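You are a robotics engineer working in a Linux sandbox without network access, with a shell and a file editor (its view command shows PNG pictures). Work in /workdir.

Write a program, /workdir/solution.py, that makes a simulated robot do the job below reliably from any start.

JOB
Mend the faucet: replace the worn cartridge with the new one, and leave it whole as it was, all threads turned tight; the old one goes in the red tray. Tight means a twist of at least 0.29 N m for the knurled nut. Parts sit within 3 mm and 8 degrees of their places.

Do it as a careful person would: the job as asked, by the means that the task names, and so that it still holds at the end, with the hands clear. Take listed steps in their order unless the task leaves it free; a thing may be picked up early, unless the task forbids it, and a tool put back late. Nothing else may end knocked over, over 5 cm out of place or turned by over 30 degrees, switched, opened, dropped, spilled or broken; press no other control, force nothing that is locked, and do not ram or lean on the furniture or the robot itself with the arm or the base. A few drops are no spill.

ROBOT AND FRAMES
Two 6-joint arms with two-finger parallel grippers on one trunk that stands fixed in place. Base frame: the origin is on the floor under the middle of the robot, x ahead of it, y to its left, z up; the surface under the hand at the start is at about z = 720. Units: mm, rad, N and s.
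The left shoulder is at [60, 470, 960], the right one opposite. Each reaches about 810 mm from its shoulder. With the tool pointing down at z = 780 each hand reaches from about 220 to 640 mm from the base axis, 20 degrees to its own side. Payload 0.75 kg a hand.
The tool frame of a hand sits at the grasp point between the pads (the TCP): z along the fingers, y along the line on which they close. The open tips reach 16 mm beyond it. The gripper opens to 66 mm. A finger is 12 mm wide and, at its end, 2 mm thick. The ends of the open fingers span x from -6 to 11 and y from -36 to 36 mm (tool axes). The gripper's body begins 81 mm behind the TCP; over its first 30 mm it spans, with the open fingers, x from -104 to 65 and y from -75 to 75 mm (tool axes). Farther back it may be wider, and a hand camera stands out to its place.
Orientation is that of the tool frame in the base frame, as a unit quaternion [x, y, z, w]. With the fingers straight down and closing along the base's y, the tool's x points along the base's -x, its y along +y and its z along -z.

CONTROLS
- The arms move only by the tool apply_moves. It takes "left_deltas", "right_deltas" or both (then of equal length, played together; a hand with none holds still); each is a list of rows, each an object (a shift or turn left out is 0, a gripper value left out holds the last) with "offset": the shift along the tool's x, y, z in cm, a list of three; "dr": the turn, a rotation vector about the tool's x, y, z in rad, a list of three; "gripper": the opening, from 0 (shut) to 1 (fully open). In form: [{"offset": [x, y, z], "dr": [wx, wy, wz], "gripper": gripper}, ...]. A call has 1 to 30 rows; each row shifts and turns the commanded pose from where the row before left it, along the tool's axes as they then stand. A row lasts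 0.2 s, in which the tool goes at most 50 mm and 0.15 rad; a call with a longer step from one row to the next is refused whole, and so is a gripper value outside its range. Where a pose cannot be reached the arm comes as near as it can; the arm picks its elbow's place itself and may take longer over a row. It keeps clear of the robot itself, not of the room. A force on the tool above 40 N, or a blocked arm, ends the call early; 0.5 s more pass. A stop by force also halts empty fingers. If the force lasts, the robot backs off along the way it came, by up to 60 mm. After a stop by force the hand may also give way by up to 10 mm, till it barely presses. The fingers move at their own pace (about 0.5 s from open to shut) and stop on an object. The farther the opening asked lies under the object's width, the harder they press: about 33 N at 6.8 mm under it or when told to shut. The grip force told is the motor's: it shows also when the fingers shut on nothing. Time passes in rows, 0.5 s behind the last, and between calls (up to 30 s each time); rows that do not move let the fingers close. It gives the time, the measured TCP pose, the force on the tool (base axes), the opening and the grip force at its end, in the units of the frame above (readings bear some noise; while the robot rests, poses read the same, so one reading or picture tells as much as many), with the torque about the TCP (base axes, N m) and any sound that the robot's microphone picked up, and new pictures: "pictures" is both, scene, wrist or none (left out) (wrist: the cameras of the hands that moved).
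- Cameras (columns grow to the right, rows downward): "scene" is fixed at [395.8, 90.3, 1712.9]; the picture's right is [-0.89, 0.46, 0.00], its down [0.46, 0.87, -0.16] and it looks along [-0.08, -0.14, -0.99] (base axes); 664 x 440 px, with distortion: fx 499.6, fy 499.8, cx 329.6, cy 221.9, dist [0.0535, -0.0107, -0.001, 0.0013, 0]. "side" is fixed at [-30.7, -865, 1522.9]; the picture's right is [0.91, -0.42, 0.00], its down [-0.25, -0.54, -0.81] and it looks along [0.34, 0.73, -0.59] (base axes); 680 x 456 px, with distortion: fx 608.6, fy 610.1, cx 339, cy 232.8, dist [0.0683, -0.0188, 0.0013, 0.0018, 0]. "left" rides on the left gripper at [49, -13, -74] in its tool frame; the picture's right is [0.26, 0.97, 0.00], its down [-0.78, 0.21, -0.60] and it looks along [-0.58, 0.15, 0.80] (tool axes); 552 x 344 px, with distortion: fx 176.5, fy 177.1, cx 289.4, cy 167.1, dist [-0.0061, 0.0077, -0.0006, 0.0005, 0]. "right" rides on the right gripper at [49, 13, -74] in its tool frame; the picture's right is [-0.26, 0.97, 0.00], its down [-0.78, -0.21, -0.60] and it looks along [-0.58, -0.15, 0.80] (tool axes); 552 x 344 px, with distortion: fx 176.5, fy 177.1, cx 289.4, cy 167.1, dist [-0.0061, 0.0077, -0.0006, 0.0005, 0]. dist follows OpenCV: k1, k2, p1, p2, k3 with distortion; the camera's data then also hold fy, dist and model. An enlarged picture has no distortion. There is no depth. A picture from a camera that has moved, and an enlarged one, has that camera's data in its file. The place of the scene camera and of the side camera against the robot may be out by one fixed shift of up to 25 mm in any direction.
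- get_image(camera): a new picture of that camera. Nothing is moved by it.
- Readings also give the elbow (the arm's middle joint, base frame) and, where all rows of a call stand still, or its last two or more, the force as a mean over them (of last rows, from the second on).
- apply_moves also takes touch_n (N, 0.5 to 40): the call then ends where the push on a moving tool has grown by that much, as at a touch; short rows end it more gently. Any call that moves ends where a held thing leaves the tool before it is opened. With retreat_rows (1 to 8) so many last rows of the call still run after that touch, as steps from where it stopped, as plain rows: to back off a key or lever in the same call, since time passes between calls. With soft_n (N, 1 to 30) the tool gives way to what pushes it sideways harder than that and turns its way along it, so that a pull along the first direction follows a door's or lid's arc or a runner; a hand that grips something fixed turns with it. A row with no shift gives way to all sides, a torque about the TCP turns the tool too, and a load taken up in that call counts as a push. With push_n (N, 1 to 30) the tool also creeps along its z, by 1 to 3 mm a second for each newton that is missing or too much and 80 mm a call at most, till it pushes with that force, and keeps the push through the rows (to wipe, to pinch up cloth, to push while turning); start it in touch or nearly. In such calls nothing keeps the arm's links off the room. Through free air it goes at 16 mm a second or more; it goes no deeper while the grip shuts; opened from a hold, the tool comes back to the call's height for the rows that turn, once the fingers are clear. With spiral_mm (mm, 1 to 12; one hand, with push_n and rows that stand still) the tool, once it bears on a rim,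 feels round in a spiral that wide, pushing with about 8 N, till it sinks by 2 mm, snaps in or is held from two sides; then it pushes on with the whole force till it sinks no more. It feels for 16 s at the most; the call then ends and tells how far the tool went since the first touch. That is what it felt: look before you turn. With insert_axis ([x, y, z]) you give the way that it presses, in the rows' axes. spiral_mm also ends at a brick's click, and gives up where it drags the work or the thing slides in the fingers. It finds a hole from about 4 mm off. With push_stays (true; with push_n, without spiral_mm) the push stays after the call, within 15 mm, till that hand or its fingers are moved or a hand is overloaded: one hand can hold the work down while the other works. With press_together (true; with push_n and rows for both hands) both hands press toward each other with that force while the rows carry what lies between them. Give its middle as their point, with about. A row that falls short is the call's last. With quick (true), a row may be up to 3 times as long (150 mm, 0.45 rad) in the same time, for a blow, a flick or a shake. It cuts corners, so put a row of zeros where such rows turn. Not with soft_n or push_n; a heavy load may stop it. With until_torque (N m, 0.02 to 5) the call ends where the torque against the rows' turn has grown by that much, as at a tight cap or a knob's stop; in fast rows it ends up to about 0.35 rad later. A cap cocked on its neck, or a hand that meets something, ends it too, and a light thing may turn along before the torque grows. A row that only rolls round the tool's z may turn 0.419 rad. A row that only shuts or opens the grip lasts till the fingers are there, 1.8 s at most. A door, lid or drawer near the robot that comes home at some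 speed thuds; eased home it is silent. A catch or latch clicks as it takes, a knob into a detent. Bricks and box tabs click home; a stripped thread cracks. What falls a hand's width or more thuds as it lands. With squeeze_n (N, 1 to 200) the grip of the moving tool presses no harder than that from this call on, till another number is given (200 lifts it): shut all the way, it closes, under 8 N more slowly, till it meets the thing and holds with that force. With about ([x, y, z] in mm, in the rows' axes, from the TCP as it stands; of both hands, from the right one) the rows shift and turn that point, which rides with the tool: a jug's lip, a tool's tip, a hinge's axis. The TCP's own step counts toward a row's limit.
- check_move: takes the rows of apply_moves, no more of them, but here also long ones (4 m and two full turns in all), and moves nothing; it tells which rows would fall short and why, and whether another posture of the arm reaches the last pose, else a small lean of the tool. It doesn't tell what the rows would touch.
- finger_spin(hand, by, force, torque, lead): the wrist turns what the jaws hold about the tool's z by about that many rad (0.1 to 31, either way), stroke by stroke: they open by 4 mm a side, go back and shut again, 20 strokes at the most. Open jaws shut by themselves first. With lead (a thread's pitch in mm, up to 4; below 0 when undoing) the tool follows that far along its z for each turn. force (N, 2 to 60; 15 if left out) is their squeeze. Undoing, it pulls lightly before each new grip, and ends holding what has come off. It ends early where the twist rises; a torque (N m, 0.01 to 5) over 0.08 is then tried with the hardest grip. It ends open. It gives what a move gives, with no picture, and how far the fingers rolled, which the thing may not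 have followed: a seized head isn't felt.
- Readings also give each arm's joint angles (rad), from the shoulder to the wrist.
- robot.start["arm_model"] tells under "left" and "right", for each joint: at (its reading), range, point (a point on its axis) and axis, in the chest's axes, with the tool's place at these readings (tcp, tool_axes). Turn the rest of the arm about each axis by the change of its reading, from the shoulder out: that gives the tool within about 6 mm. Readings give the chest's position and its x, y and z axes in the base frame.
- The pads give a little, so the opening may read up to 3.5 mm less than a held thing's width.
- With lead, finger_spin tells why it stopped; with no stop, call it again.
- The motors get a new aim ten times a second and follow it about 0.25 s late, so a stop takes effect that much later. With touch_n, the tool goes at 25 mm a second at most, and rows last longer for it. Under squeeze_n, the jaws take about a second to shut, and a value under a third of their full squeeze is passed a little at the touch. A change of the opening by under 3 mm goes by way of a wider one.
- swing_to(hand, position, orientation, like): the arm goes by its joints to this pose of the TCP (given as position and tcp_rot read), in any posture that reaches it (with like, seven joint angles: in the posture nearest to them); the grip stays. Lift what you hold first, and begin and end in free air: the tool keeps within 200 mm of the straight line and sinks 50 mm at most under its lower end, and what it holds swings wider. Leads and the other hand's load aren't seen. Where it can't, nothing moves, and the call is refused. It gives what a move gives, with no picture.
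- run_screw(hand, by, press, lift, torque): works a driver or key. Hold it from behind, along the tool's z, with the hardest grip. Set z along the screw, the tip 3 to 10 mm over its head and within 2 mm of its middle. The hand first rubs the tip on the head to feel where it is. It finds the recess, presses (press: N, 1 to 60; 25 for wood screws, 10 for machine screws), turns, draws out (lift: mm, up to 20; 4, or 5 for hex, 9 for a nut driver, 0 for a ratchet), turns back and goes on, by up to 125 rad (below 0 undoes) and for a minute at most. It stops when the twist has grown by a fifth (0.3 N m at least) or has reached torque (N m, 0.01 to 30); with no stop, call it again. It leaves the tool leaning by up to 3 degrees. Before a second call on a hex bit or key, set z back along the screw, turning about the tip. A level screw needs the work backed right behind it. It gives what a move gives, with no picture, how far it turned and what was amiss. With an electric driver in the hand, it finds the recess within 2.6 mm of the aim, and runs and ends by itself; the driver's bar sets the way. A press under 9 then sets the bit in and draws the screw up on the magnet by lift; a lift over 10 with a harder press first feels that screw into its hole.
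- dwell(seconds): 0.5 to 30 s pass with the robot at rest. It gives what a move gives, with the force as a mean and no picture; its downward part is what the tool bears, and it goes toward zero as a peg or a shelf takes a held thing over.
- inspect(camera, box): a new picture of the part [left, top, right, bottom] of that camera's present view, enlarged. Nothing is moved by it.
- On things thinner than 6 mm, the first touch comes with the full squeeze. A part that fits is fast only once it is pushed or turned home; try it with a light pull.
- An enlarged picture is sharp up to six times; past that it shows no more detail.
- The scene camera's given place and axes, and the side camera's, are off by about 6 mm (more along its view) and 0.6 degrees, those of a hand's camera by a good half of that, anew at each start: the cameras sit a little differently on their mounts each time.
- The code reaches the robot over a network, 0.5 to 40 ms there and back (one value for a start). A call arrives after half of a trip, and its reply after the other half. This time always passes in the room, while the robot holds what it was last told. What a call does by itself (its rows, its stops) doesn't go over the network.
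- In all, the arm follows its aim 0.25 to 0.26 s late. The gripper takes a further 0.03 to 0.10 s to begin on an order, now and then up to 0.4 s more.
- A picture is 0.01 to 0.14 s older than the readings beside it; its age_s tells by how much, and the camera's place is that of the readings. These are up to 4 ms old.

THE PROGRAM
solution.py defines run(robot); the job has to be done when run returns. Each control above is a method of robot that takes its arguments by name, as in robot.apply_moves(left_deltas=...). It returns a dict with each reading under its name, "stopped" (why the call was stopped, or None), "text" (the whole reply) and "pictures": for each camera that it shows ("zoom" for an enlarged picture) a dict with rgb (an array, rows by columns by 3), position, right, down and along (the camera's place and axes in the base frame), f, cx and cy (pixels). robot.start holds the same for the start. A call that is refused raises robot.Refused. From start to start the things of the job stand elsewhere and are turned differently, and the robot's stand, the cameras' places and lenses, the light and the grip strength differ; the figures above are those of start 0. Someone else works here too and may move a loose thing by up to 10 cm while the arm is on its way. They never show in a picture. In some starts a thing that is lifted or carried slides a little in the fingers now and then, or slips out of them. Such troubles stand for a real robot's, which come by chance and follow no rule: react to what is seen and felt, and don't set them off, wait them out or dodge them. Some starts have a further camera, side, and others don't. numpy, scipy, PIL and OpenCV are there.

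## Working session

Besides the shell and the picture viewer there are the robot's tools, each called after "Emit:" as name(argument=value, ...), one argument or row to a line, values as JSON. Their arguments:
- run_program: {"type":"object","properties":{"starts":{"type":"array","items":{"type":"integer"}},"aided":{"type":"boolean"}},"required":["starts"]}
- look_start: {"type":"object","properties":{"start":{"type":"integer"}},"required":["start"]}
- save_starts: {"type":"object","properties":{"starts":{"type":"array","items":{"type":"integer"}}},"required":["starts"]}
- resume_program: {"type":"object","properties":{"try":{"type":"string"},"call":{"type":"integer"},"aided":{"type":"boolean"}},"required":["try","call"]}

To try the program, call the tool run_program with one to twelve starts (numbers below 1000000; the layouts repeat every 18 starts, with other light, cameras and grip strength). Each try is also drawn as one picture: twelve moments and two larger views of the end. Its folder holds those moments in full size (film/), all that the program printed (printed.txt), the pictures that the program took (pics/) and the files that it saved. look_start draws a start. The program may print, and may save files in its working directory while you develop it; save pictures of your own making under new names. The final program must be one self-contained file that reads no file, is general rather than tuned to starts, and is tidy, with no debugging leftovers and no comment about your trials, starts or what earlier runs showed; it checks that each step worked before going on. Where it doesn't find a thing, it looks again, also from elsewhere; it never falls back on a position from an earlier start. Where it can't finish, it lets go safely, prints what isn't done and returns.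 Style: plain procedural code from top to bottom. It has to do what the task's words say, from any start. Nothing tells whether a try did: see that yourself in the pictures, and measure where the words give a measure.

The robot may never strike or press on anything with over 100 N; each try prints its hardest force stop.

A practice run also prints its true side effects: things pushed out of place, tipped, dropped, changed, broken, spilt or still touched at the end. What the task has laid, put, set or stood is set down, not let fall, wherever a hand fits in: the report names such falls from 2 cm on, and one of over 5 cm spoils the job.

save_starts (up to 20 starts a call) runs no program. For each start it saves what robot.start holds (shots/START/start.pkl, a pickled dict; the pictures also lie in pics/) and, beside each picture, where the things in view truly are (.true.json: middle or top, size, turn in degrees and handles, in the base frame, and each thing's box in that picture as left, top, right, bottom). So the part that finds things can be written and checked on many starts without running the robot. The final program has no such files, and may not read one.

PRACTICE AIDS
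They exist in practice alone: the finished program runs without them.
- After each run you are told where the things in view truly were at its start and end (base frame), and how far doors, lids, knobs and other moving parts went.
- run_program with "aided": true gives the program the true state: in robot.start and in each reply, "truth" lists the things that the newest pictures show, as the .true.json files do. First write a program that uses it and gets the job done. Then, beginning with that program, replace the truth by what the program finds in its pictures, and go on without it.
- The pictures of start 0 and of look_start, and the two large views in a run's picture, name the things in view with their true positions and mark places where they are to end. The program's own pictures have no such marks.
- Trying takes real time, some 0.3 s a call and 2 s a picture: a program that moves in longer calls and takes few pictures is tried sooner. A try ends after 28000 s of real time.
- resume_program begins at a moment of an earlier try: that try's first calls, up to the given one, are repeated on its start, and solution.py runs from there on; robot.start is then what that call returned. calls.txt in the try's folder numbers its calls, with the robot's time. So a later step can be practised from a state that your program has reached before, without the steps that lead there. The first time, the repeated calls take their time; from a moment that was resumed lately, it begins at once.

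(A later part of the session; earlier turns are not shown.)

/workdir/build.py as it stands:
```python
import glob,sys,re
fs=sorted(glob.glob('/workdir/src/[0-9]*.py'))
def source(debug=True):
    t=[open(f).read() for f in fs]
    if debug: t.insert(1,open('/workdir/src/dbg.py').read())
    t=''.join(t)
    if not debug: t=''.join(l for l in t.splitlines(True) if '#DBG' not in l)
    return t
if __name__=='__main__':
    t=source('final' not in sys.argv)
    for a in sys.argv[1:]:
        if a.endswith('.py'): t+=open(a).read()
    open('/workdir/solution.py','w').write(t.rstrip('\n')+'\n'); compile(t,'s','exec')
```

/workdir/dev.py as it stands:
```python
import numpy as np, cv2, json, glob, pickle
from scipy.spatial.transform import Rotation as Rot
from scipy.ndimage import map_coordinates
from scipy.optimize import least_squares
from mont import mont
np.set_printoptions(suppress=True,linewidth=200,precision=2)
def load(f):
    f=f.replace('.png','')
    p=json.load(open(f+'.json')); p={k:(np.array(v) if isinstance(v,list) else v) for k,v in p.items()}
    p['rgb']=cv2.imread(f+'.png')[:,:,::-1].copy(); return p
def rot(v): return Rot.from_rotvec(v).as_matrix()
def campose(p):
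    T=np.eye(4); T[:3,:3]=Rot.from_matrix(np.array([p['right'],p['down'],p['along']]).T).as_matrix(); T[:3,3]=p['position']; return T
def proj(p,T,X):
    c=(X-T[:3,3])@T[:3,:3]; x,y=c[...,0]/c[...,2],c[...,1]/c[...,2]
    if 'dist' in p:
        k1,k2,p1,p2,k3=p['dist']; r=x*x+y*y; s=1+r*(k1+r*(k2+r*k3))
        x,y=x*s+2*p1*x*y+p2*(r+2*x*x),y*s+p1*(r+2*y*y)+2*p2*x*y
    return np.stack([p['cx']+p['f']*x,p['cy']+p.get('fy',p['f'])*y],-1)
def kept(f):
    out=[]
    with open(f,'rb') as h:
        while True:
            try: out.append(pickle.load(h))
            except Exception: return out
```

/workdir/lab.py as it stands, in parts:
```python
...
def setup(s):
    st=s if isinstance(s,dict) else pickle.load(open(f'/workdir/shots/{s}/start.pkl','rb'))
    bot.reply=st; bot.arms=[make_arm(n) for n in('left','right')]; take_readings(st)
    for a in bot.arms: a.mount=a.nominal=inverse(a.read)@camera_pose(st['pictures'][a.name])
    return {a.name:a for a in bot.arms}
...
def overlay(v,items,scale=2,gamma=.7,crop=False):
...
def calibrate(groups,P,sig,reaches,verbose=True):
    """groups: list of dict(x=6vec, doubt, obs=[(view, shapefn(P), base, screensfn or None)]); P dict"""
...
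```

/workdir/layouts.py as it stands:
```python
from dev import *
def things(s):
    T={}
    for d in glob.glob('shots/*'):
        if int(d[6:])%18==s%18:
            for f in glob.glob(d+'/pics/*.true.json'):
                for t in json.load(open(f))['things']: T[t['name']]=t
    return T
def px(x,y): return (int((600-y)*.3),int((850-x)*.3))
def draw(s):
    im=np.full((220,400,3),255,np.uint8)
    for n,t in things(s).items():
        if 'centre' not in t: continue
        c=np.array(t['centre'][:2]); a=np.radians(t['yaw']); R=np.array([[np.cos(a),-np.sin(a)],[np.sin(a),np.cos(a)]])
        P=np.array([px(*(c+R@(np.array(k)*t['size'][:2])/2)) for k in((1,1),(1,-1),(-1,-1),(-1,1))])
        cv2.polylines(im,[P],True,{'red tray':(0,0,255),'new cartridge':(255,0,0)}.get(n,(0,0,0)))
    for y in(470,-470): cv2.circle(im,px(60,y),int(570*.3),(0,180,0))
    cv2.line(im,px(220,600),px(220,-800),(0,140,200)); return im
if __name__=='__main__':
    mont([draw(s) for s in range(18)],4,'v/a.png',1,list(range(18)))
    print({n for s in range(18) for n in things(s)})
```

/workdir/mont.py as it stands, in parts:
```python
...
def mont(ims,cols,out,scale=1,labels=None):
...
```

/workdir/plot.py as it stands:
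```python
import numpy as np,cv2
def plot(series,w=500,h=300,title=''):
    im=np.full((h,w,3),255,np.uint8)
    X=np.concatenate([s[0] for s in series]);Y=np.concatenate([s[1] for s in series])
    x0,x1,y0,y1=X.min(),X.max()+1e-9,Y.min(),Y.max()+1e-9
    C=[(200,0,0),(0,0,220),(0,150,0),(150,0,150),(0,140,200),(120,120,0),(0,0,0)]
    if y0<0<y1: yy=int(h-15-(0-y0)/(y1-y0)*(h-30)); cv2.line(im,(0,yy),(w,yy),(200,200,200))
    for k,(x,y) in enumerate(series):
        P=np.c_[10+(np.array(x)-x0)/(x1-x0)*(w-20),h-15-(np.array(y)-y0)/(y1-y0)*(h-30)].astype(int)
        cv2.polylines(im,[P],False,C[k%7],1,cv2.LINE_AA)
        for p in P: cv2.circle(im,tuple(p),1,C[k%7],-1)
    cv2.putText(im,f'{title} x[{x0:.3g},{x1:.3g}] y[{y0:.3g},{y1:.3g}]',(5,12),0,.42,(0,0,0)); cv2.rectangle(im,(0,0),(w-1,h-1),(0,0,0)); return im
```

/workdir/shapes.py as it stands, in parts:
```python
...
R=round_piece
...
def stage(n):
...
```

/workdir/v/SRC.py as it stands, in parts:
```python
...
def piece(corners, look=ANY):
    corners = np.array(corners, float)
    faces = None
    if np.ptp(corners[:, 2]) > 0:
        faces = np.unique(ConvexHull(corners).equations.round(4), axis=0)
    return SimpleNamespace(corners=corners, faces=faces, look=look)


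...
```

View /workdir/v/lay.png

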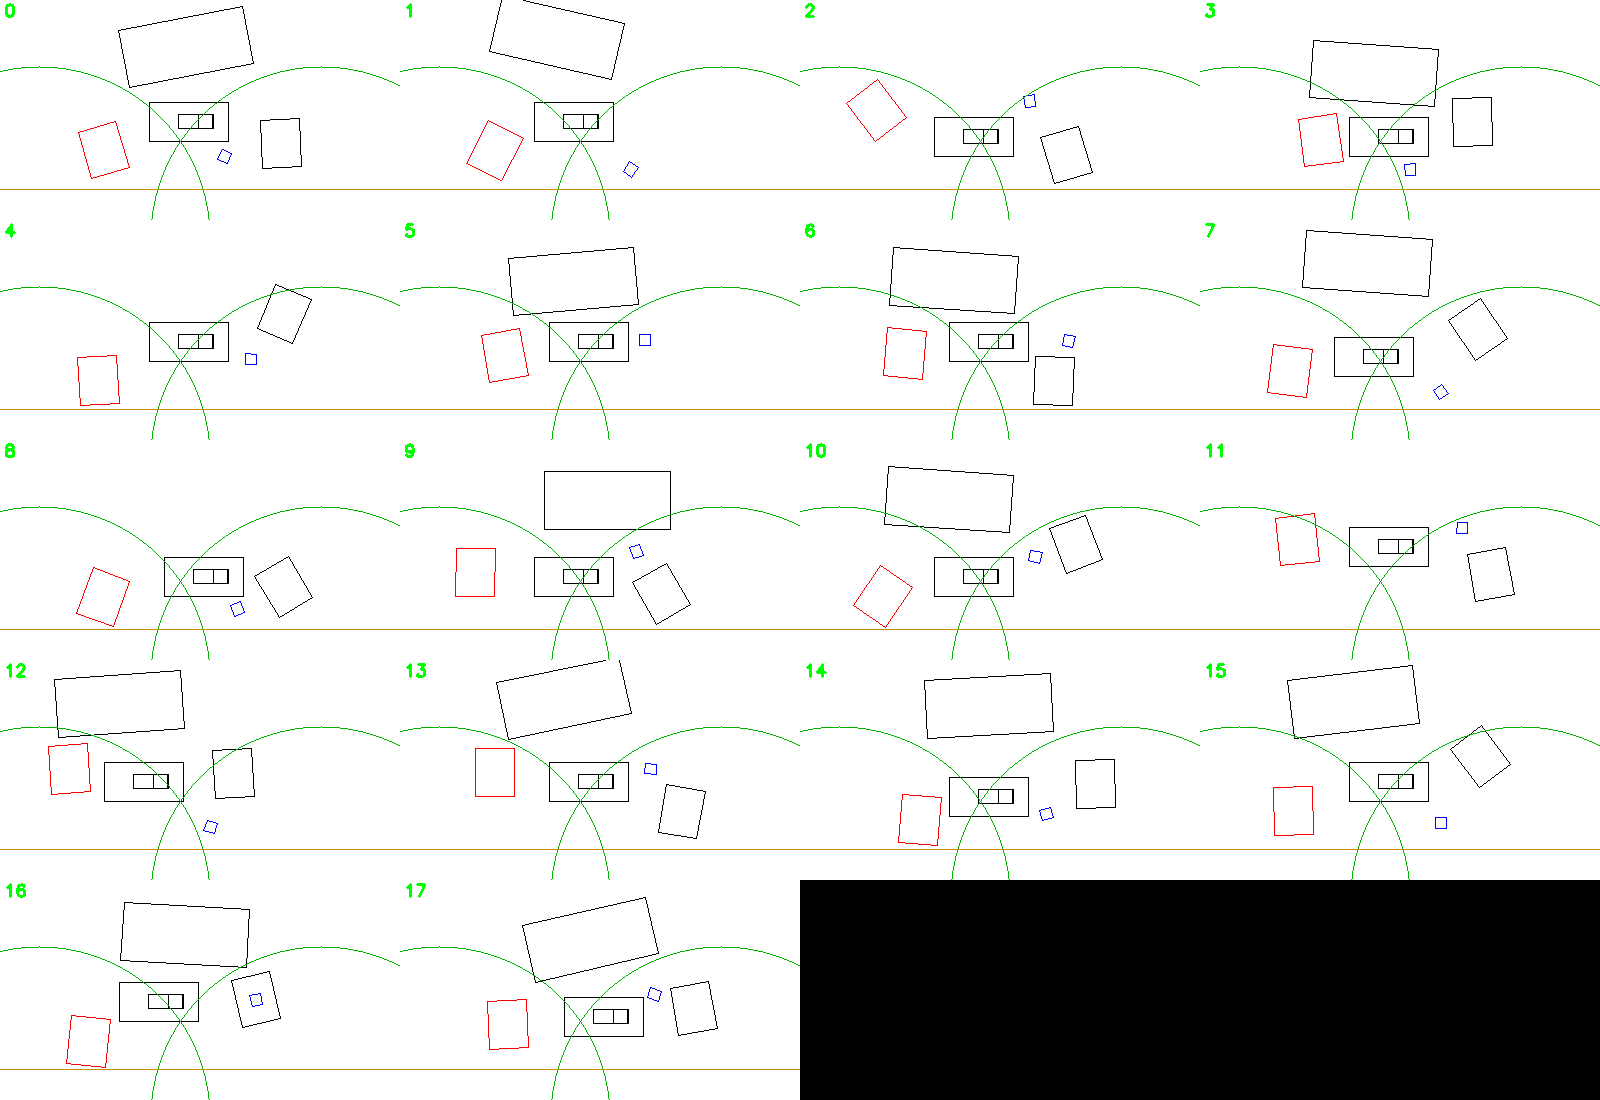

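View /workdir/v/a.png

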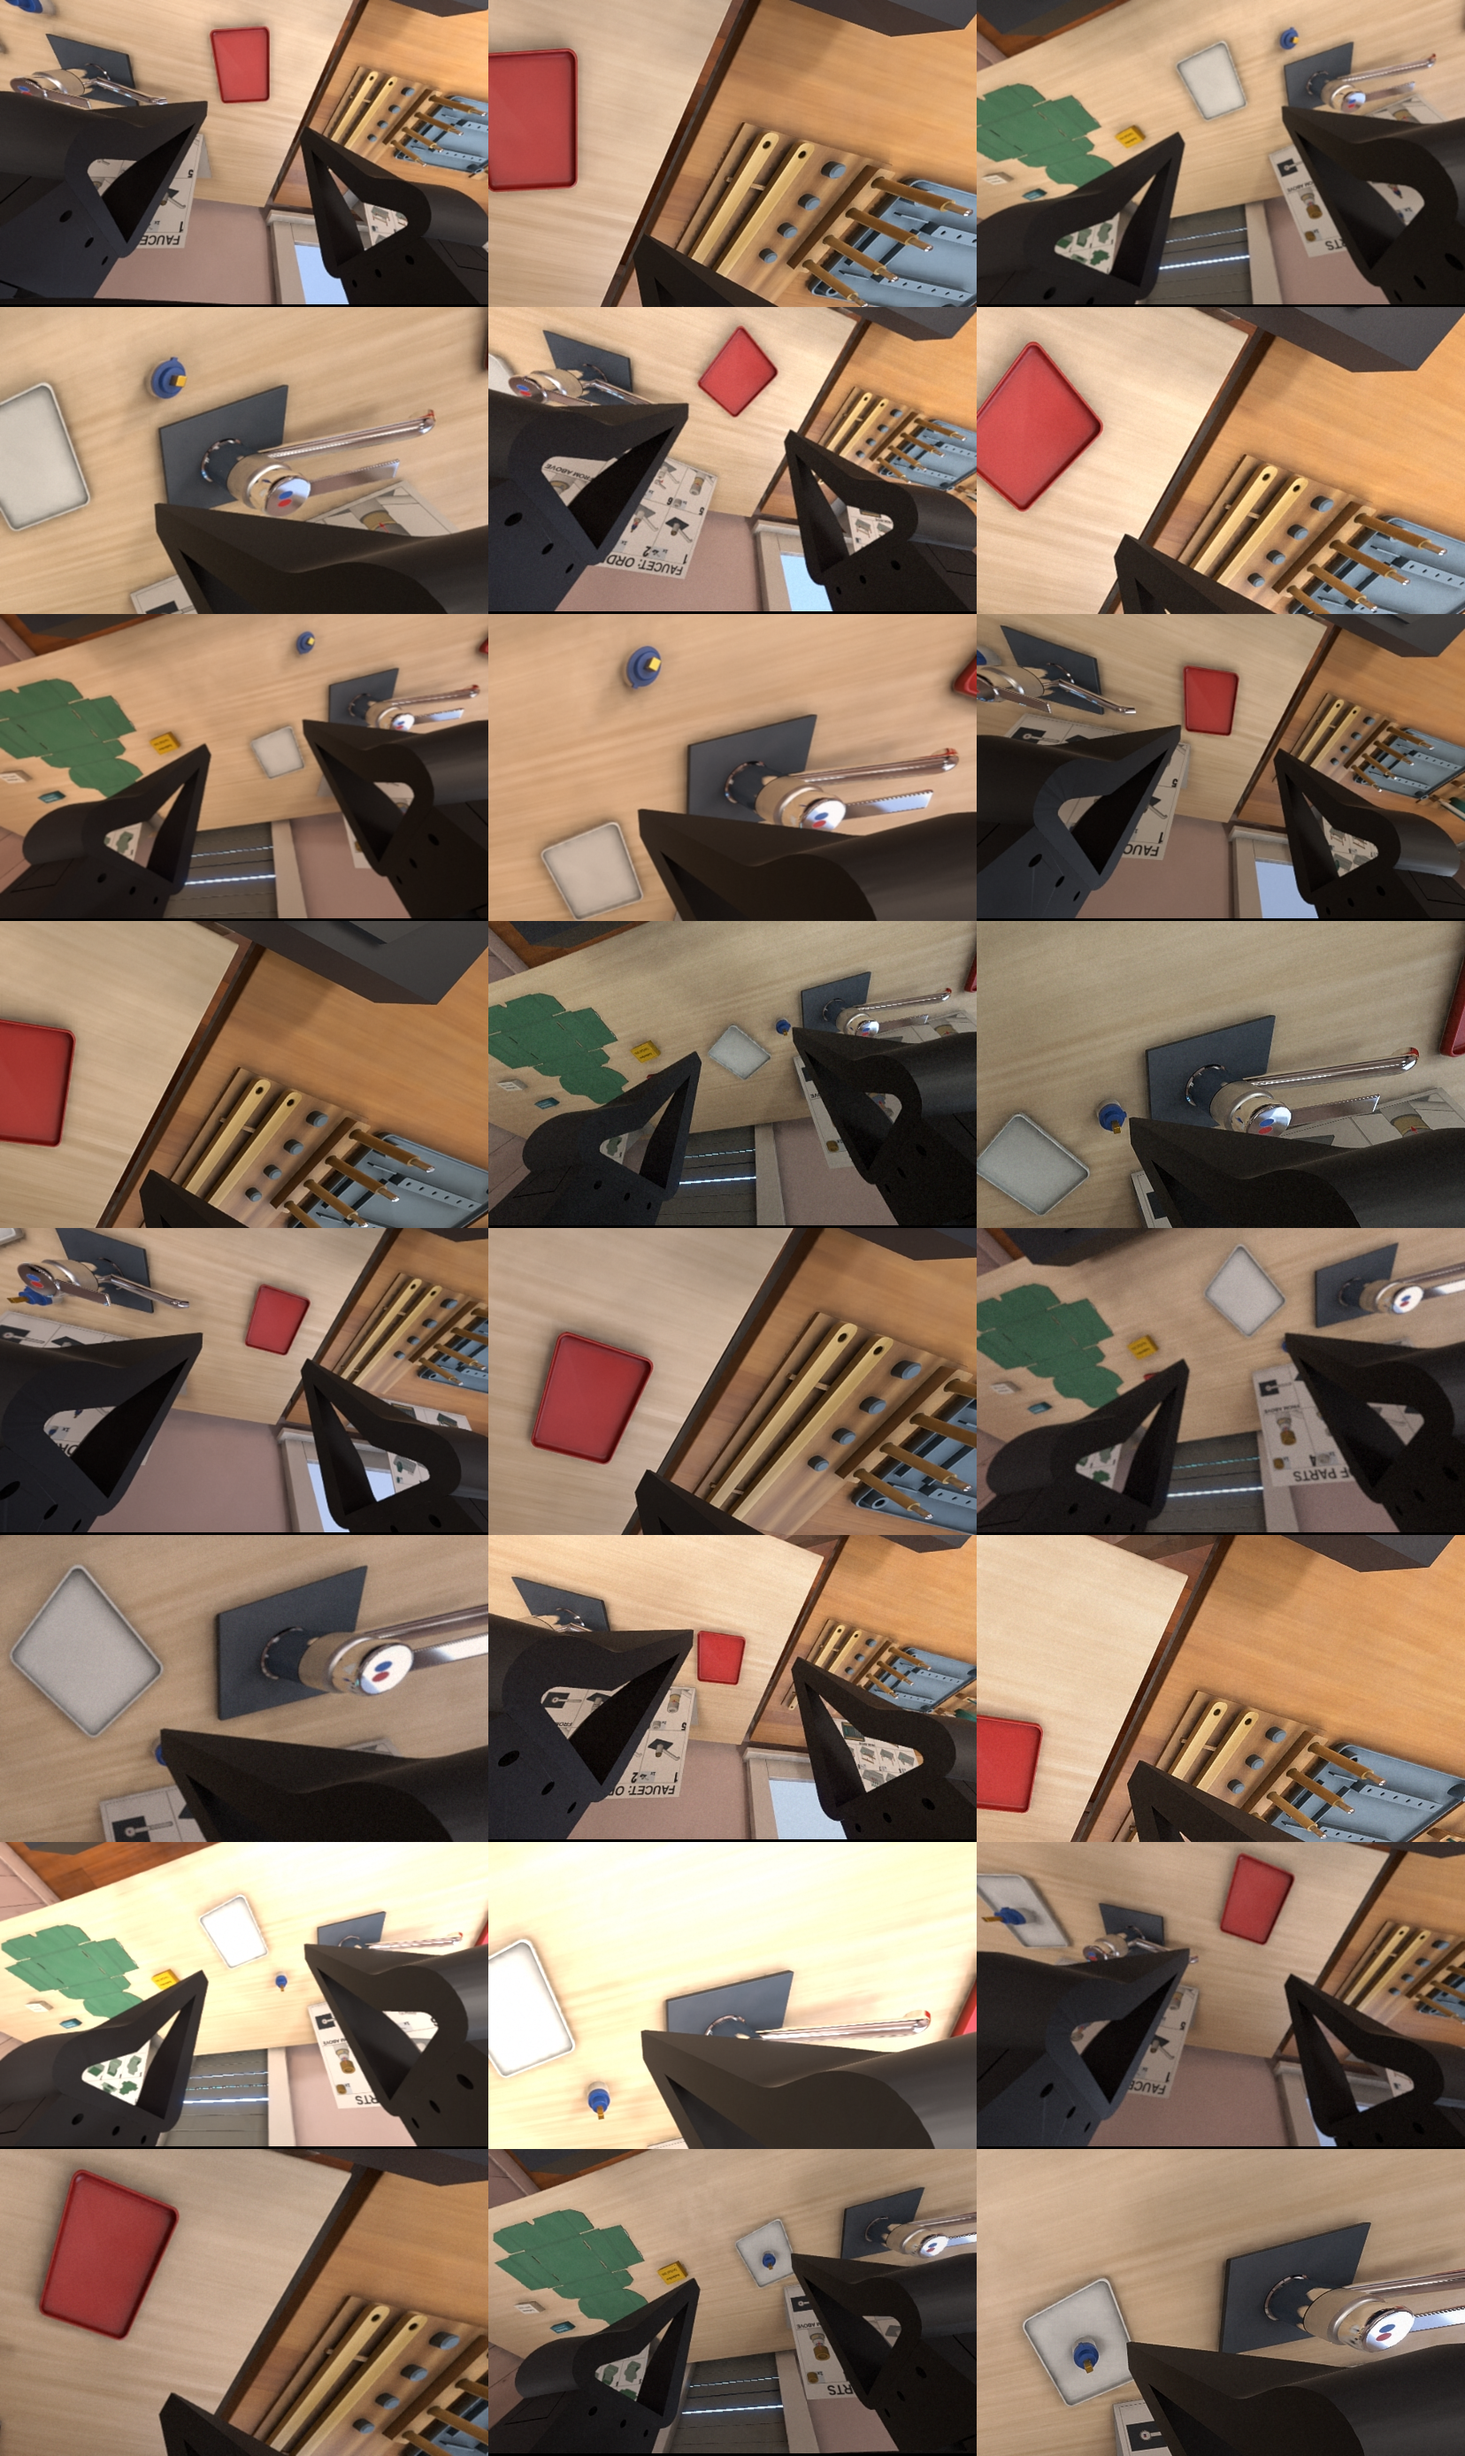

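```bash
cd /workdir && cat > s1.py <<'E'
from lab import *
for d in sorted(glob.glob('shots/*'))[:40]:
    st=pickle.load(open(d+'/start.pkl','rb')); p=st['pictures']
    print(d[6:],[(p[h]['rgb'].shape[:2],p[h]['f'],p[h]['cx'],p[h]['cy']) for h in('left','right')],st['left_position'],st['right_position'])
A=setup(0); a=A['right']; print(a.limits,a.wrist,a.span,a.points)
sh=kept('runs/016_start0/shots.pkl')
print(sh[-1][7]); print(sh[-1][2]['f'],sh[-1][2].keys())
E
python3 s1.py; grep -h "ring\|nut" runs/009_start0/printed.txt | tail -3 | cut -c1-600; cat lagplot.py
```

```text
0 [((344, 552), 176.5, 289.4, 167.1), ((344, 552), 176.5, 289.4, 167.1)] [343.6, 84.6, 1012.0] [438.1, -271.7, 1013.1]
1 [((344, 552), 176.5, 289.4, 167.1), ((344, 552), 176.5, 289.4, 167.1)] [266.8, 113.5, 1077.7] [309.8, -172.7, 1105.1]
10 [((344, 552), 176.5, 289.4, 167.1), ((344, 552), 176.5, 289.4, 167.1)] [317.9, 156.6, 1047.1] [310.9, -171.1, 1115.0]
100 [((344, 552), 176.5, 289.4, 167.1), ((344, 552), 176.5, 289.4, 167.1)] [266.4, 115.6, 1074.0] [273.9, -97.2, 1074.4]
1000 [((344, 552), 176.5, 289.4, 167.1), ((344, 552), 176.5, 289.4, 167.1)] [277.4, 85.1, 1089.6] [329.7, -129.9, 1012.7]
1001 [((344, 552), 176.5, 289.4, 167.1), ((344, 552), 176.5, 289.4, 167.1)] [346.0, 77.1, 1012.0] [309.0, -172.2, 1062.3]
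101 [((344, 552), 176.5, 289.4, 167.1), ((344, 552), 176.5, 289.4, 167.1)] [347.8, 67.2, 1011.6] [290.3, -201.9, 1115.0]
102 [((344, 552), 176.5, 289.4, 167.1), ((344, 552), 176.5, 289.4, 167.1)] [307.4, 176.4, 1113.8] [341.9, -92.2, 1045.9]
103 [((344, 552), 176.5, 289.4, 167.1), ((344, 552), 176.5, 289.4, 167.1)] [346.6, 71.5, 1011.3] [315.1, -162.8, 1087.1]
11 [((344, 552), 176.5, 289.4, 167.1), ((344, 552), 176.5, 289.4, 167.1)] [342.6, 91.6, 1012.3] [340.7, -241.9, 1052.5]
12 [((344, 552), 176.5, 289.4, 167.1), ((344, 552), 176.5, 289.4, 167.1)] [422.6, 323.8, 1042.4] [277.8, -83.7, 1079.3]
13 [((344, 552), 176.5, 289.4, 167.1), ((344, 552), 176.5, 289.4, 167.1)] [331.0, 125.3, 1012.7] [348.2, -232.3, 1073.3]
14 [((344, 552), 176.5, 289.4, 167.1), ((344, 552), 176.5, 289.4, 167.1)] [274.6, 94.6, 1062.6] [313.4, -165.7, 1082.2]
15 [((344, 552), 176.5, 289.4, 167.1), ((344, 552), 176.5, 289.4, 167.1)] [268.9, 107.6, 1087.2] [299.8, -189.4, 1085.0]
16 [((344, 552), 176.5, 289.4, 167.1), ((344, 552), 176.5, 289.4, 167.1)] [272.0, 100.7, 1060.9] [336.7, -110.1, 1049.1]
17 [((344, 552), 176.5, 289.4, 167.1), ((344, 552), 176.5, 289.4, 167.1)] [282.5, 65.2, 1072.2] [421.7, -315.0, 1037.9]
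18 [((344, 552), 176.5, 289.4, 167.1), ((344, 552), 176.5, 289.4, 167.1)] [343.1, 85.7, 1011.9] [298.3, -190.7, 1118.2]
19 [((344, 552), 176.5, 289.4, 167.1), ((344, 552), 176.5, 289.4, 167.1)] [371.0, 193.2, 1013.4] [261.5, -126.8, 1094.1]
2 [((344, 552), 176.5, 289.4, 167.1), ((344, 552), 176.5, 289.4, 167.1)] [327.0, 135.7, 1012.6] [267.0, -113.4, 1089.3]
20 [((344, 552), 176.5, 289.4, 167.1), ((344, 552), 176.5, 289.4, 167.1)] [272.1, 100.6, 1068.7] [313.9, -164.1, 1107.7]
21 [((344, 552), 176.5, 289.4, 167.1), ((344, 552), 176.5, 289.4, 167.1)] [338.0, 105.5, 1012.3] [309.2, -173.2, 1097.6]
3 [((344, 552), 176.5, 289.4, 167.1), ((344, 552), 176.5, 289.4, 167.1)] [338.3, 103.9, 1012.4] [344.8, -237.2, 1084.6]
30 [((344, 552), 176.5, 289.4, 167.1), ((344, 552), 176.5, 289.4, 167.1)] [302.3, 184.9, 1128.6] [338.0, -106.3, 1012.6]
34 [((344, 552), 176.5, 289.4, 167.1), ((344, 552), 176.5, 289.4, 167.1)] [313.3, 164.7, 1045.7] [341.5, -93.4, 1012.0]
4 [((344, 552), 176.5, 289.4, 167.1), ((344, 552), 176.5, 289.4, 167.1)] [274.5, 92.1, 1071.8] [311.1, -169.7, 1117.1]
5 [((344, 552), 176.5, 289.4, 167.1), ((344, 552), 176.5, 289.4, 167.1)] [280.9, 74.3, 1074.9] [293.9, -197.5, 1131.3]
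500000 [((344, 552), 176.5, 289.4, 167.1), ((344, 552), 176.5, 289.4, 167.1)] [348.6, 62.7, 1012.5] [292.2, -200.2, 1135.1]
500001 [((344, 552), 176.5, 289.4, 167.1), ((344, 552), 176.5, 289.4, 167.1)] [332.1, 121.4, 1045.0] [374.5, -186.1, 1012.7]
5002 [((344, 552), 176.5, 289.4, 167.1), ((344, 552), 176.5, 289.4, 167.1)] [367.5, 199.2, 1013.2] [337.2, -106.9, 1012.7]
5003 [((344, 552), 176.5, 289.4, 167.1), ((344, 552), 176.5, 289.4, 167.1)] [345.3, 78.4, 1011.4] [342.9, -239.6, 1047.0]
6 [((344, 552), 176.5, 289.4, 167.1), ((344, 552), 176.5, 289.4, 167.1)] [332.2, 122.2, 1012.9] [351.3, -227.1, 1073.2]
7 [((344, 552), 176.5, 289.4, 167.1), ((344, 552), 176.5, 289.4, 167.1)] [325.9, 138.4, 1013.5] [399.4, -223.7, 1013.5]
77777 [((344, 552), 176.5, 289.4, 167.1), ((344, 552), 176.5, 289.4, 167.1)] [281.9, 67.9, 1066.7] [295.3, -195.9, 1111.6]
77778 [((344, 552), 176.5, 289.4, 167.1), ((344, 552), 176.5, 289.4, 167.1)] [276.1, 88.7, 1076.2] [375.1, -185.1, 1012.7]
8 [((344, 552), 176.5, 289.4, 167.1), ((344, 552), 176.5, 289.4, 167.1)] [285.8, 47.3, 1056.4] [345.9, -235.2, 1089.0]
9 [((344, 552), 176.5, 289.4, 167.1), ((344, 552), 176.5, 289.4, 167.1)] [326.6, 137.4, 1012.9] [317.4, -156.8, 1075.3]
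900004 [((344, 552), 176.5, 289.4, 167.1), ((344, 552), 176.5, 289.4, 167.1)] [275.9, 88.3, 1085.3] [313.2, -165.7, 1055.4]
900005 [((344, 552), 176.5, 289.4, 167.1), ((344, 552), 176.5, 289.4, 167.1)] [342.6, 91.4, 1044.5] [315.4, -160.9, 1104.1]
[[-3.05  3.05]
 [-1.82  1.22]
 [ 0.03  3.11]
 [-3.05  3.05]
 [-1.83  2.2 ]
 [-3.05  3.05]] [  -0.08    0.04 -199.81] 605.8665803169604 [[  60.1 -470.2  911.8]
 [  60.1 -470.2  959.9]
 [ 175.4 -409.7 1236.6]
 [ 352.  -317.1 1220.7]
 [ 440.3 -270.8 1212.7]
 [ 439.1 -271.4 1107.9]]
[{'name': 'new cartridge', 'centre': [328.0, -149.0, 758.0], 'size': [35.0, 38.0, 76.0], 'yaw': -115.0, 'tilt': 0, 'foot_top_z': [720.0, 796.0]}, {'name': 'faucet handle', 'centre': [445.0, -52.0, 862.0], 'size': [111.0, 44.0, 35.0], 'yaw': -90.0, 'tilt': 3, 'foot_top_z': [842.0, 882.0]}, {'name': 'dome cover', 'centre': [445.0, -86.0, 826.0], 'size': [49.0, 49.0, 39.0], 'yaw': -90.0, 'tilt': 0, 'foot_top_z': [806.0, 845.0]}, {'name': 'scrap', 'top': [351.0, 254.0, 724.0], 'size': [124.0, 154.0], 'yaw': -74.0}, {'name': 'white tray', 'centre': [371.0, -336.0, 728.0], 'size': [130.0, 160.0, 16.0], 'yaw': -87.0, 'tilt': 0, 'foot_top_z': [720.0, 736.0]}, {'name': 'spare faucet', 'centre': [445.0, -30.0, 770.0], 'size': [261.0, 130.0, 100.0], 'yaw': -90.0, 'tilt': 0, 'foot_top_z': [720.0, 820.0]}, {'name': 'red tray', 'centre': [351.0, 254.0, 728.0], 'size': [130.0, 160.0, 16.0], 'yaw': -74.0, 'tilt': 0, 'foot_top_z': [720.0, 736.0]}, {'name': 'side rail', 'centre': [440.0, 561.0, 742.0], 'size': [314.0, 22.0, 12.0], 'yaw': 0.0, 'tilt': 0, 'foot_top_z': [736.0, 748.0]}]
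271.3 dict_keys(['position', 'right', 'down', 'along', 'f', 'cx', 'cy', 'age_s', 'rgb'])
   T knurled nut [387.0, -295.0, 744.0] [45.0, 45.0, 28.0] 90.0 17 [724.0, 764.0]
   T pressure ring [477.0, -301.0, 726.0] [34.0, 34.0, 12.0] -88.0 0 [720.0, 732.0]
   T knurled nut [387.0, -295.0, 744.0] [45.0, 45.0, 28.0] 90.0 17 [724.0, 764.0]
from dev import *
from plot import plot
import re,sys
ims=[]
for d in sorted(glob.glob(f'runs/{sys.argv[1]}_*')):
    L=np.array([[int(x) for x in re.search(r'lag \[(.*?)\]',l).group(1).split()] for l in open(d+'/log.txt') if ' lag [' in l]).clip(-60,90)
    ims.append(plot([(np.arange(len(L)),L[:,j]) for j in range(6)],900,330,d))
mont(ims,2,'v/a.png')
```

```bash
cd /workdir && cat > s1.py <<'E'
from shapes import *
P1,O=pickle.load(open('v/cal2.pkl','rb')); print({k:round(float(v),2) for k,v in P1.items()})
ims=[]
for s in(0,11):
    sh=[x for x in kept(f'runs/016_start{s}/shots.pkl') if x[0]=='faucet']
    for i in (0,3,4,5,6,8): ims.append(sh[i][2]['rgb'][:,:,::-1])
mont(ims,3,'v/a.png',.9)
E
python3 s1.py; cat c2.py | head -60
```

```text
{'p0': 4.41, 'pb': 0.41, 'pz': 12.8, 'px': 65.0, 'py': 75.0, 'fr': 27.97, 'fz': 17.12, 'wr': 24.87, 'cr': 20.02, 'cz': 100.41, 'br': 18.36, 'kr': 17.5, 'kz': 35.19, 'kb': 23.67, 'nr': 12.01, 'nz': 50.86, 'sw': 4.28, 'sz': 76.0, 'lr': 19.99, 'lw': 2.6, 'lz': 25.72, 'rr': 17.0, 'rh': 11.81, 'ri': 12.66, 'ub': 22.53, 'ur': 22.5, 'uh': 27.77, 'ui': 13.44, 'uz': 0.56, 'dr': 24.5, 'd1': 34.59, 'd2r': 23.76, 'd3r': 20.0, 'dh': 39.69, 'di': 12.12, 'hr': 21.25, 'h1': 22.07, 'h2r': 20.25, 'h3r': 19.27, 'hh': 26.63, 'or_': 3.77, 'ob': 6.13, 'ox': 3.86, 'oy': -2.25, 'oz': 28.87, 'hz': 1.28, 'Sn': 90.0, 'Sr': 102.0, 'Sh': 127.0}
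from shapes import *
A=setup(0); a=A['right']; print(calmount(a,kept('runs/016_start0/shots.pkl')))
old={'006':{9:(5,66),18:(5,66),23:(5,42),52:(4,66),60:(4,48)},'007':{87:(3,66),95:(3,66)},'009':{179:(2,66),180:(2,66),187:(2,34),188:(2,34),211:(1,66),212:(1,66),216:(1,66),217:(1,66),252:(0,66),253:(0,66)}}
G=[];ims=[]
for d in old:
    for n,(st,w) in old[d].items():
        v=viewof(load(f'runs/{d}_start0/pics/{n:03d}_zoom'),a,w)
        g=frame([447,-87,850],turn(-np.array([1.6,-1,-3.3])*DEG))@frame([0,0,-127]); t=time.time()
        r=fit(v,stage(st)(P),[g],(7,7,5),[10,10,10,.05,.05,.05]); print(n,r.quality,r.pose[:3,3],turn_vector(r.pose[:3,:3])/DEG,time.time()-t); v.maps=None
        ims.append(overlay(v,[r],1)); G.append((v,st,r.pose))
pickle.dump(G,open('v/old.pkl','wb'))
mont(ims[::2],3,'v/a.png')
```

View /workdir/v/a.png

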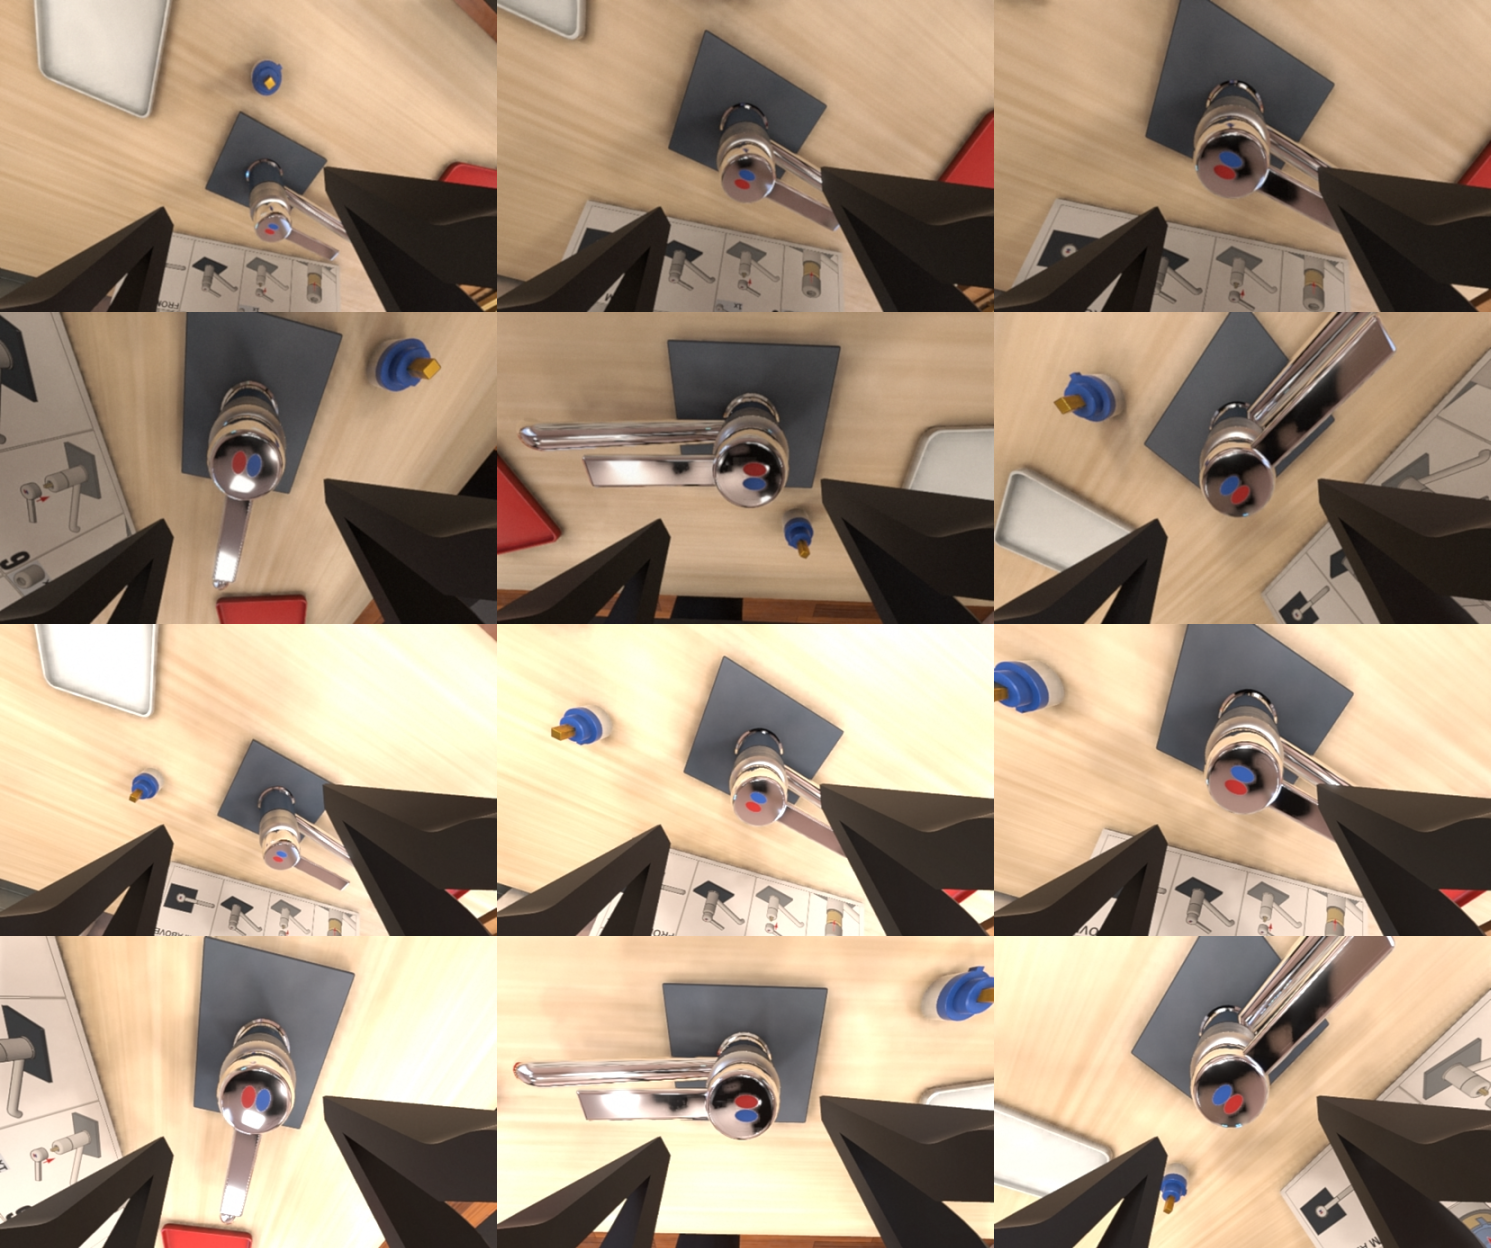

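```bash
cd /workdir && cat c4.py | head -40; cat > s1.py <<'E'
from shapes import *
P1,O=pickle.load(open('v/cal2.pkl','rb')); print(len(O),[ (o[1]) for o in O])
E
python3 s1.py; ls v/*.pkl; cat c3.py
```

```text
from shapes import *
P1,O=pickle.load(open('v/cal.pkl','rb')); P.update(P1); P.update(dr=24.5,Sr=102,rr=17,rh=12,ri=13,sz=76,py=75)
O=[o for o in O if o[1]!=2]
a=O[0][0].arm; bot.arms=[a]
G=[dict(x=np.zeros(6),doubt=[10,10,10,.05,.05,.05],obs=[(o[0],stage(o[1]),o[2])]) for o in O]
H=[]
for f,fn,w,h in(('006/029',handle,42,17),('006/065',dome,48,24),('009/158',nut,44,12),('009/159',nut,44,12),('009/192',ring,34,17),('009/193',ring,34,17),('010/280',cart,8,70),('010/295',cart,8,70),('009/231',cart,8,72),('014/474',dome,48,25),('014/497',handle,42,18)):
    v=viewof(load(f'runs/{f[:3]}_start0/pics/{f[4:]}_zoom'),a,w)
    r=fit(v,fn(P),[v.tool@inverse(downward([0,0,h],y*DEG)) for y in((84,90,96) if fn==handle else (0,))],(8,8,8),[5,5,5,.06,.06,.1],tries=5); v.maps=None; print(f,r.quality,(inverse(v.tool)@r.pose)[:3,2:].T.ravel())
    H.append(dict(x=np.zeros(6),doubt=[5,5,5,.05,.05,.05],obs=[(v,fn,r.pose)]))
for f,fn,p,y in(('010/262',cart,(328,-152,720),-22),('010/266',cart,(328,-152,720),-22),('009/179',ring,(445,-91,822),0),('009/187',ring,(445,-91,822),0)):
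    v=viewof(load(f'runs/{f[:3]}_start0/pics/{f[4:]}_zoom'),a,34 if '187' in f else 66)
    r=fit(v,fn(P),[upright(p,y*DEG)],(12,12,5),[5,5,5,.03,.03,.1],tries=5); v.maps=None; print(f,r.quality,r.pose[:3,2:].T.ravel())
    H.append(dict(x=np.zeros(6),doubt=[5,5,5,.05,.05,.05],obs=[(v,fn,r.pose)]))
sig={k:1 for k in 'p0 pb pz fr fz wr cr cz br sw rr rh ri ub ur uh ui uz d1 d2r d3r dh di hr h1 h2r h3r hh or_ ob ox oy oz hz kz kb nr nz lr lw lz'.split()}; sig['rr']=.02
P=calibrate(G+H,P,sig,[5,4,4,3,3,2,2])
pickle.dump((P,[(o[0],o[1],g['res'][0].pose,*o[3:]) for o,g in zip(O,G)]),open('v/cal2.pkl','wb'))
mont([overlay(g['obs'][0][0],g['res'],1) for g in H],4,'v/a.png',.9)
94 [5, 5, 5, 4, 4, 3, 3, 1, 1, 1, 1, 0, 0, 5, 5, 5, 5, 5, 5, 5, 5, 5, 5, 5, 5, 5, 5, 5, 5, 5, 5, 5, 5, 5, 5, 5, 5, 5, 5, 5, 5, 5, 5, 5, 5, 5, 5, 5, 5, 5, 5, 5, 5, 5, 5, 5, 5, 5, 5, 5, 5, 5, 5, 5, 5, 5, 5, 5, 5, 5, 5, 5, 5, 5, 5, 5, 5, 5, 5, 5, 5, 5, 5, 5, 5, 5, 5, 5, 5, 5, 5, 5, 5, 5]
v/cal.pkl
v/cal2.pkl
v/new.pkl
v/old.pkl
from shapes import *
from layouts import things
G=[];ims=[]
for s in(0,1,5,9,11,16):
    A=setup(s); S=kept(f'runs/016_start{s}/shots.pkl'); F=things(s)['dome cover']['centre']; done=0
    for x in S:
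        if x[0]!='faucet': continue
        a=A[x[1]]
        if not done: done=1; print(s,calmount(a,S))
        v=viewof(x[2],a); sh=stage(5)(P); pl=sh[:1]+[piece(p.corners,None) for p in sh[1:]]
        r=fit(v,pl,[upright([F[0],F[1],720],y*DEG) for y in(-6,-3,0,3,6)],(24,24,10),[30,30,30,.05,.05,.1],tries=2)
        r2=refine(v,sh,r.pose,r.pose,[10,10,10,.05,.05,.05]); v.maps=None
        print(round(r.quality,2),round(r2.quality,2),r2.pose[:3,3],turn_vector(r2.pose[:3,:3])/DEG,difference(r2.pose,r.pose)*[1,1,1,57,57,57])
        G.append((v,5,r2.pose,s)); ims.append(overlay(v,[r2],1))
pickle.dump(G,open('v/new.pkl','wb'))
mont(ims[::7],4,'v/a.png',.85)
```

```bash
cd /workdir && cat > c7.py <<'E'
from shapes import *
import shapes
P1,O=pickle.load(open('v/cal2.pkl','rb')); P.update(P1); P.update(vw=9,vw0=9,vy=89,v0=18,v1=31,vt=3,sr=11,s0=55,s1=82,sy=185)
def handle(P): return [R([(P['hr'],P['hz']),(P['hr'],P['h1']),(P['h2r'],P['hh']-1.5),(P['h3r'],P['hh'])]),*[piece(R([(1,P['oz'])]).corners*[P['or_'],P['ob'],1]+[s*P['ox'],P['oy'],0],l) for s,l in((1,RED),(-1,BLUE))],
    piece([(x*w,y-.2*dz,z+dz) for x in(-1,1) for w,y,z in((P['vw0'],18,P['v0']),(P['vw'],P['vy'],P['v1'])) for dz in(-P['vt'],P['vt'])])]
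shapes.handle=handle
O=[o for o in O if o[1]==5][::2]
G=[dict(x=np.zeros(6),doubt=[10,10,10,.05,.05,.05],obs=[(o[0],stage(5),o[2])]) for o in O]
P=calibrate(G,P,{k:3 for k in 'vw vw0 vy v0 v1 vt'.split()},[8,8,6,5,4,3,2,2])
mont([overlay(g['obs'][0][0],g['res'],1) for g in G[1:10]],3,'v/a.png',.9)
E
python3 c7.py
```

```text
8 0.764 | 8 0.779 | 6 0.794 | 5 0.799 | 4 0.803 | 3 0.808 | 2 0.813 | 2 0.813 | 
 vw=9.21(0.08), vw0=9.43(0.06), vy=91.23(0.29), v0=21.28(0.20), v1=28.99(0.26), vt=-0.41(0.22)
```

View /workdir/v/a.png

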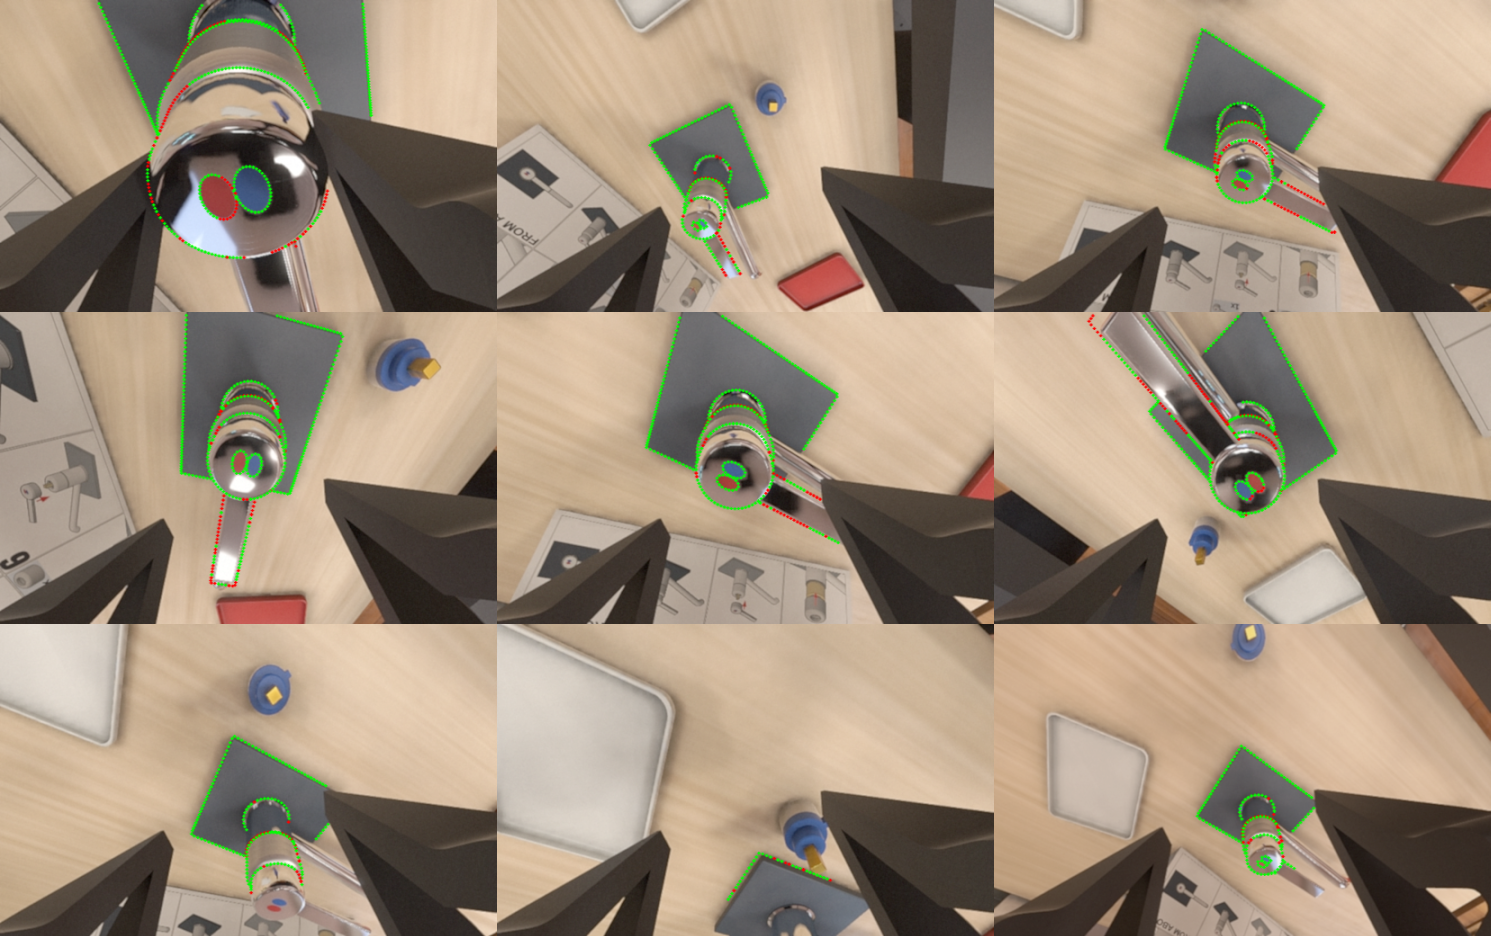

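```bash
cd /workdir && sed -i "s/^P1,O=.*/P1,O=pickle.load(open('v\/cal2.pkl','rb')); P.update(P1); P.update(vw=8,vw0=8,vy=89,v0=22,v1=31,vt=2)/; s/^P=calibrate.*/P=calibrate(G,P,{k:2 for k in 'vw vw0 vy v0 v1 vt'.split()},[4,3,3,2,2])/; s/^mont.*/mont([overlay(g['obs'][0][0],g['res'],3,crop=True)[-700:,:900] for g in [G[i] for i in (4,6,12,19)]],2,'v\/a.png',.8)/" c7.py && python3 c7.py
```

```text
4 0.814 | 3 0.823 | 3 0.825 | 2 0.827 | 2 0.829 | 
 vw=8.03(0.07), vw0=8.43(0.06), vy=89.00(0.24), v0=21.31(0.16), v1=30.51(0.22), vt=1.12(0.19)
```

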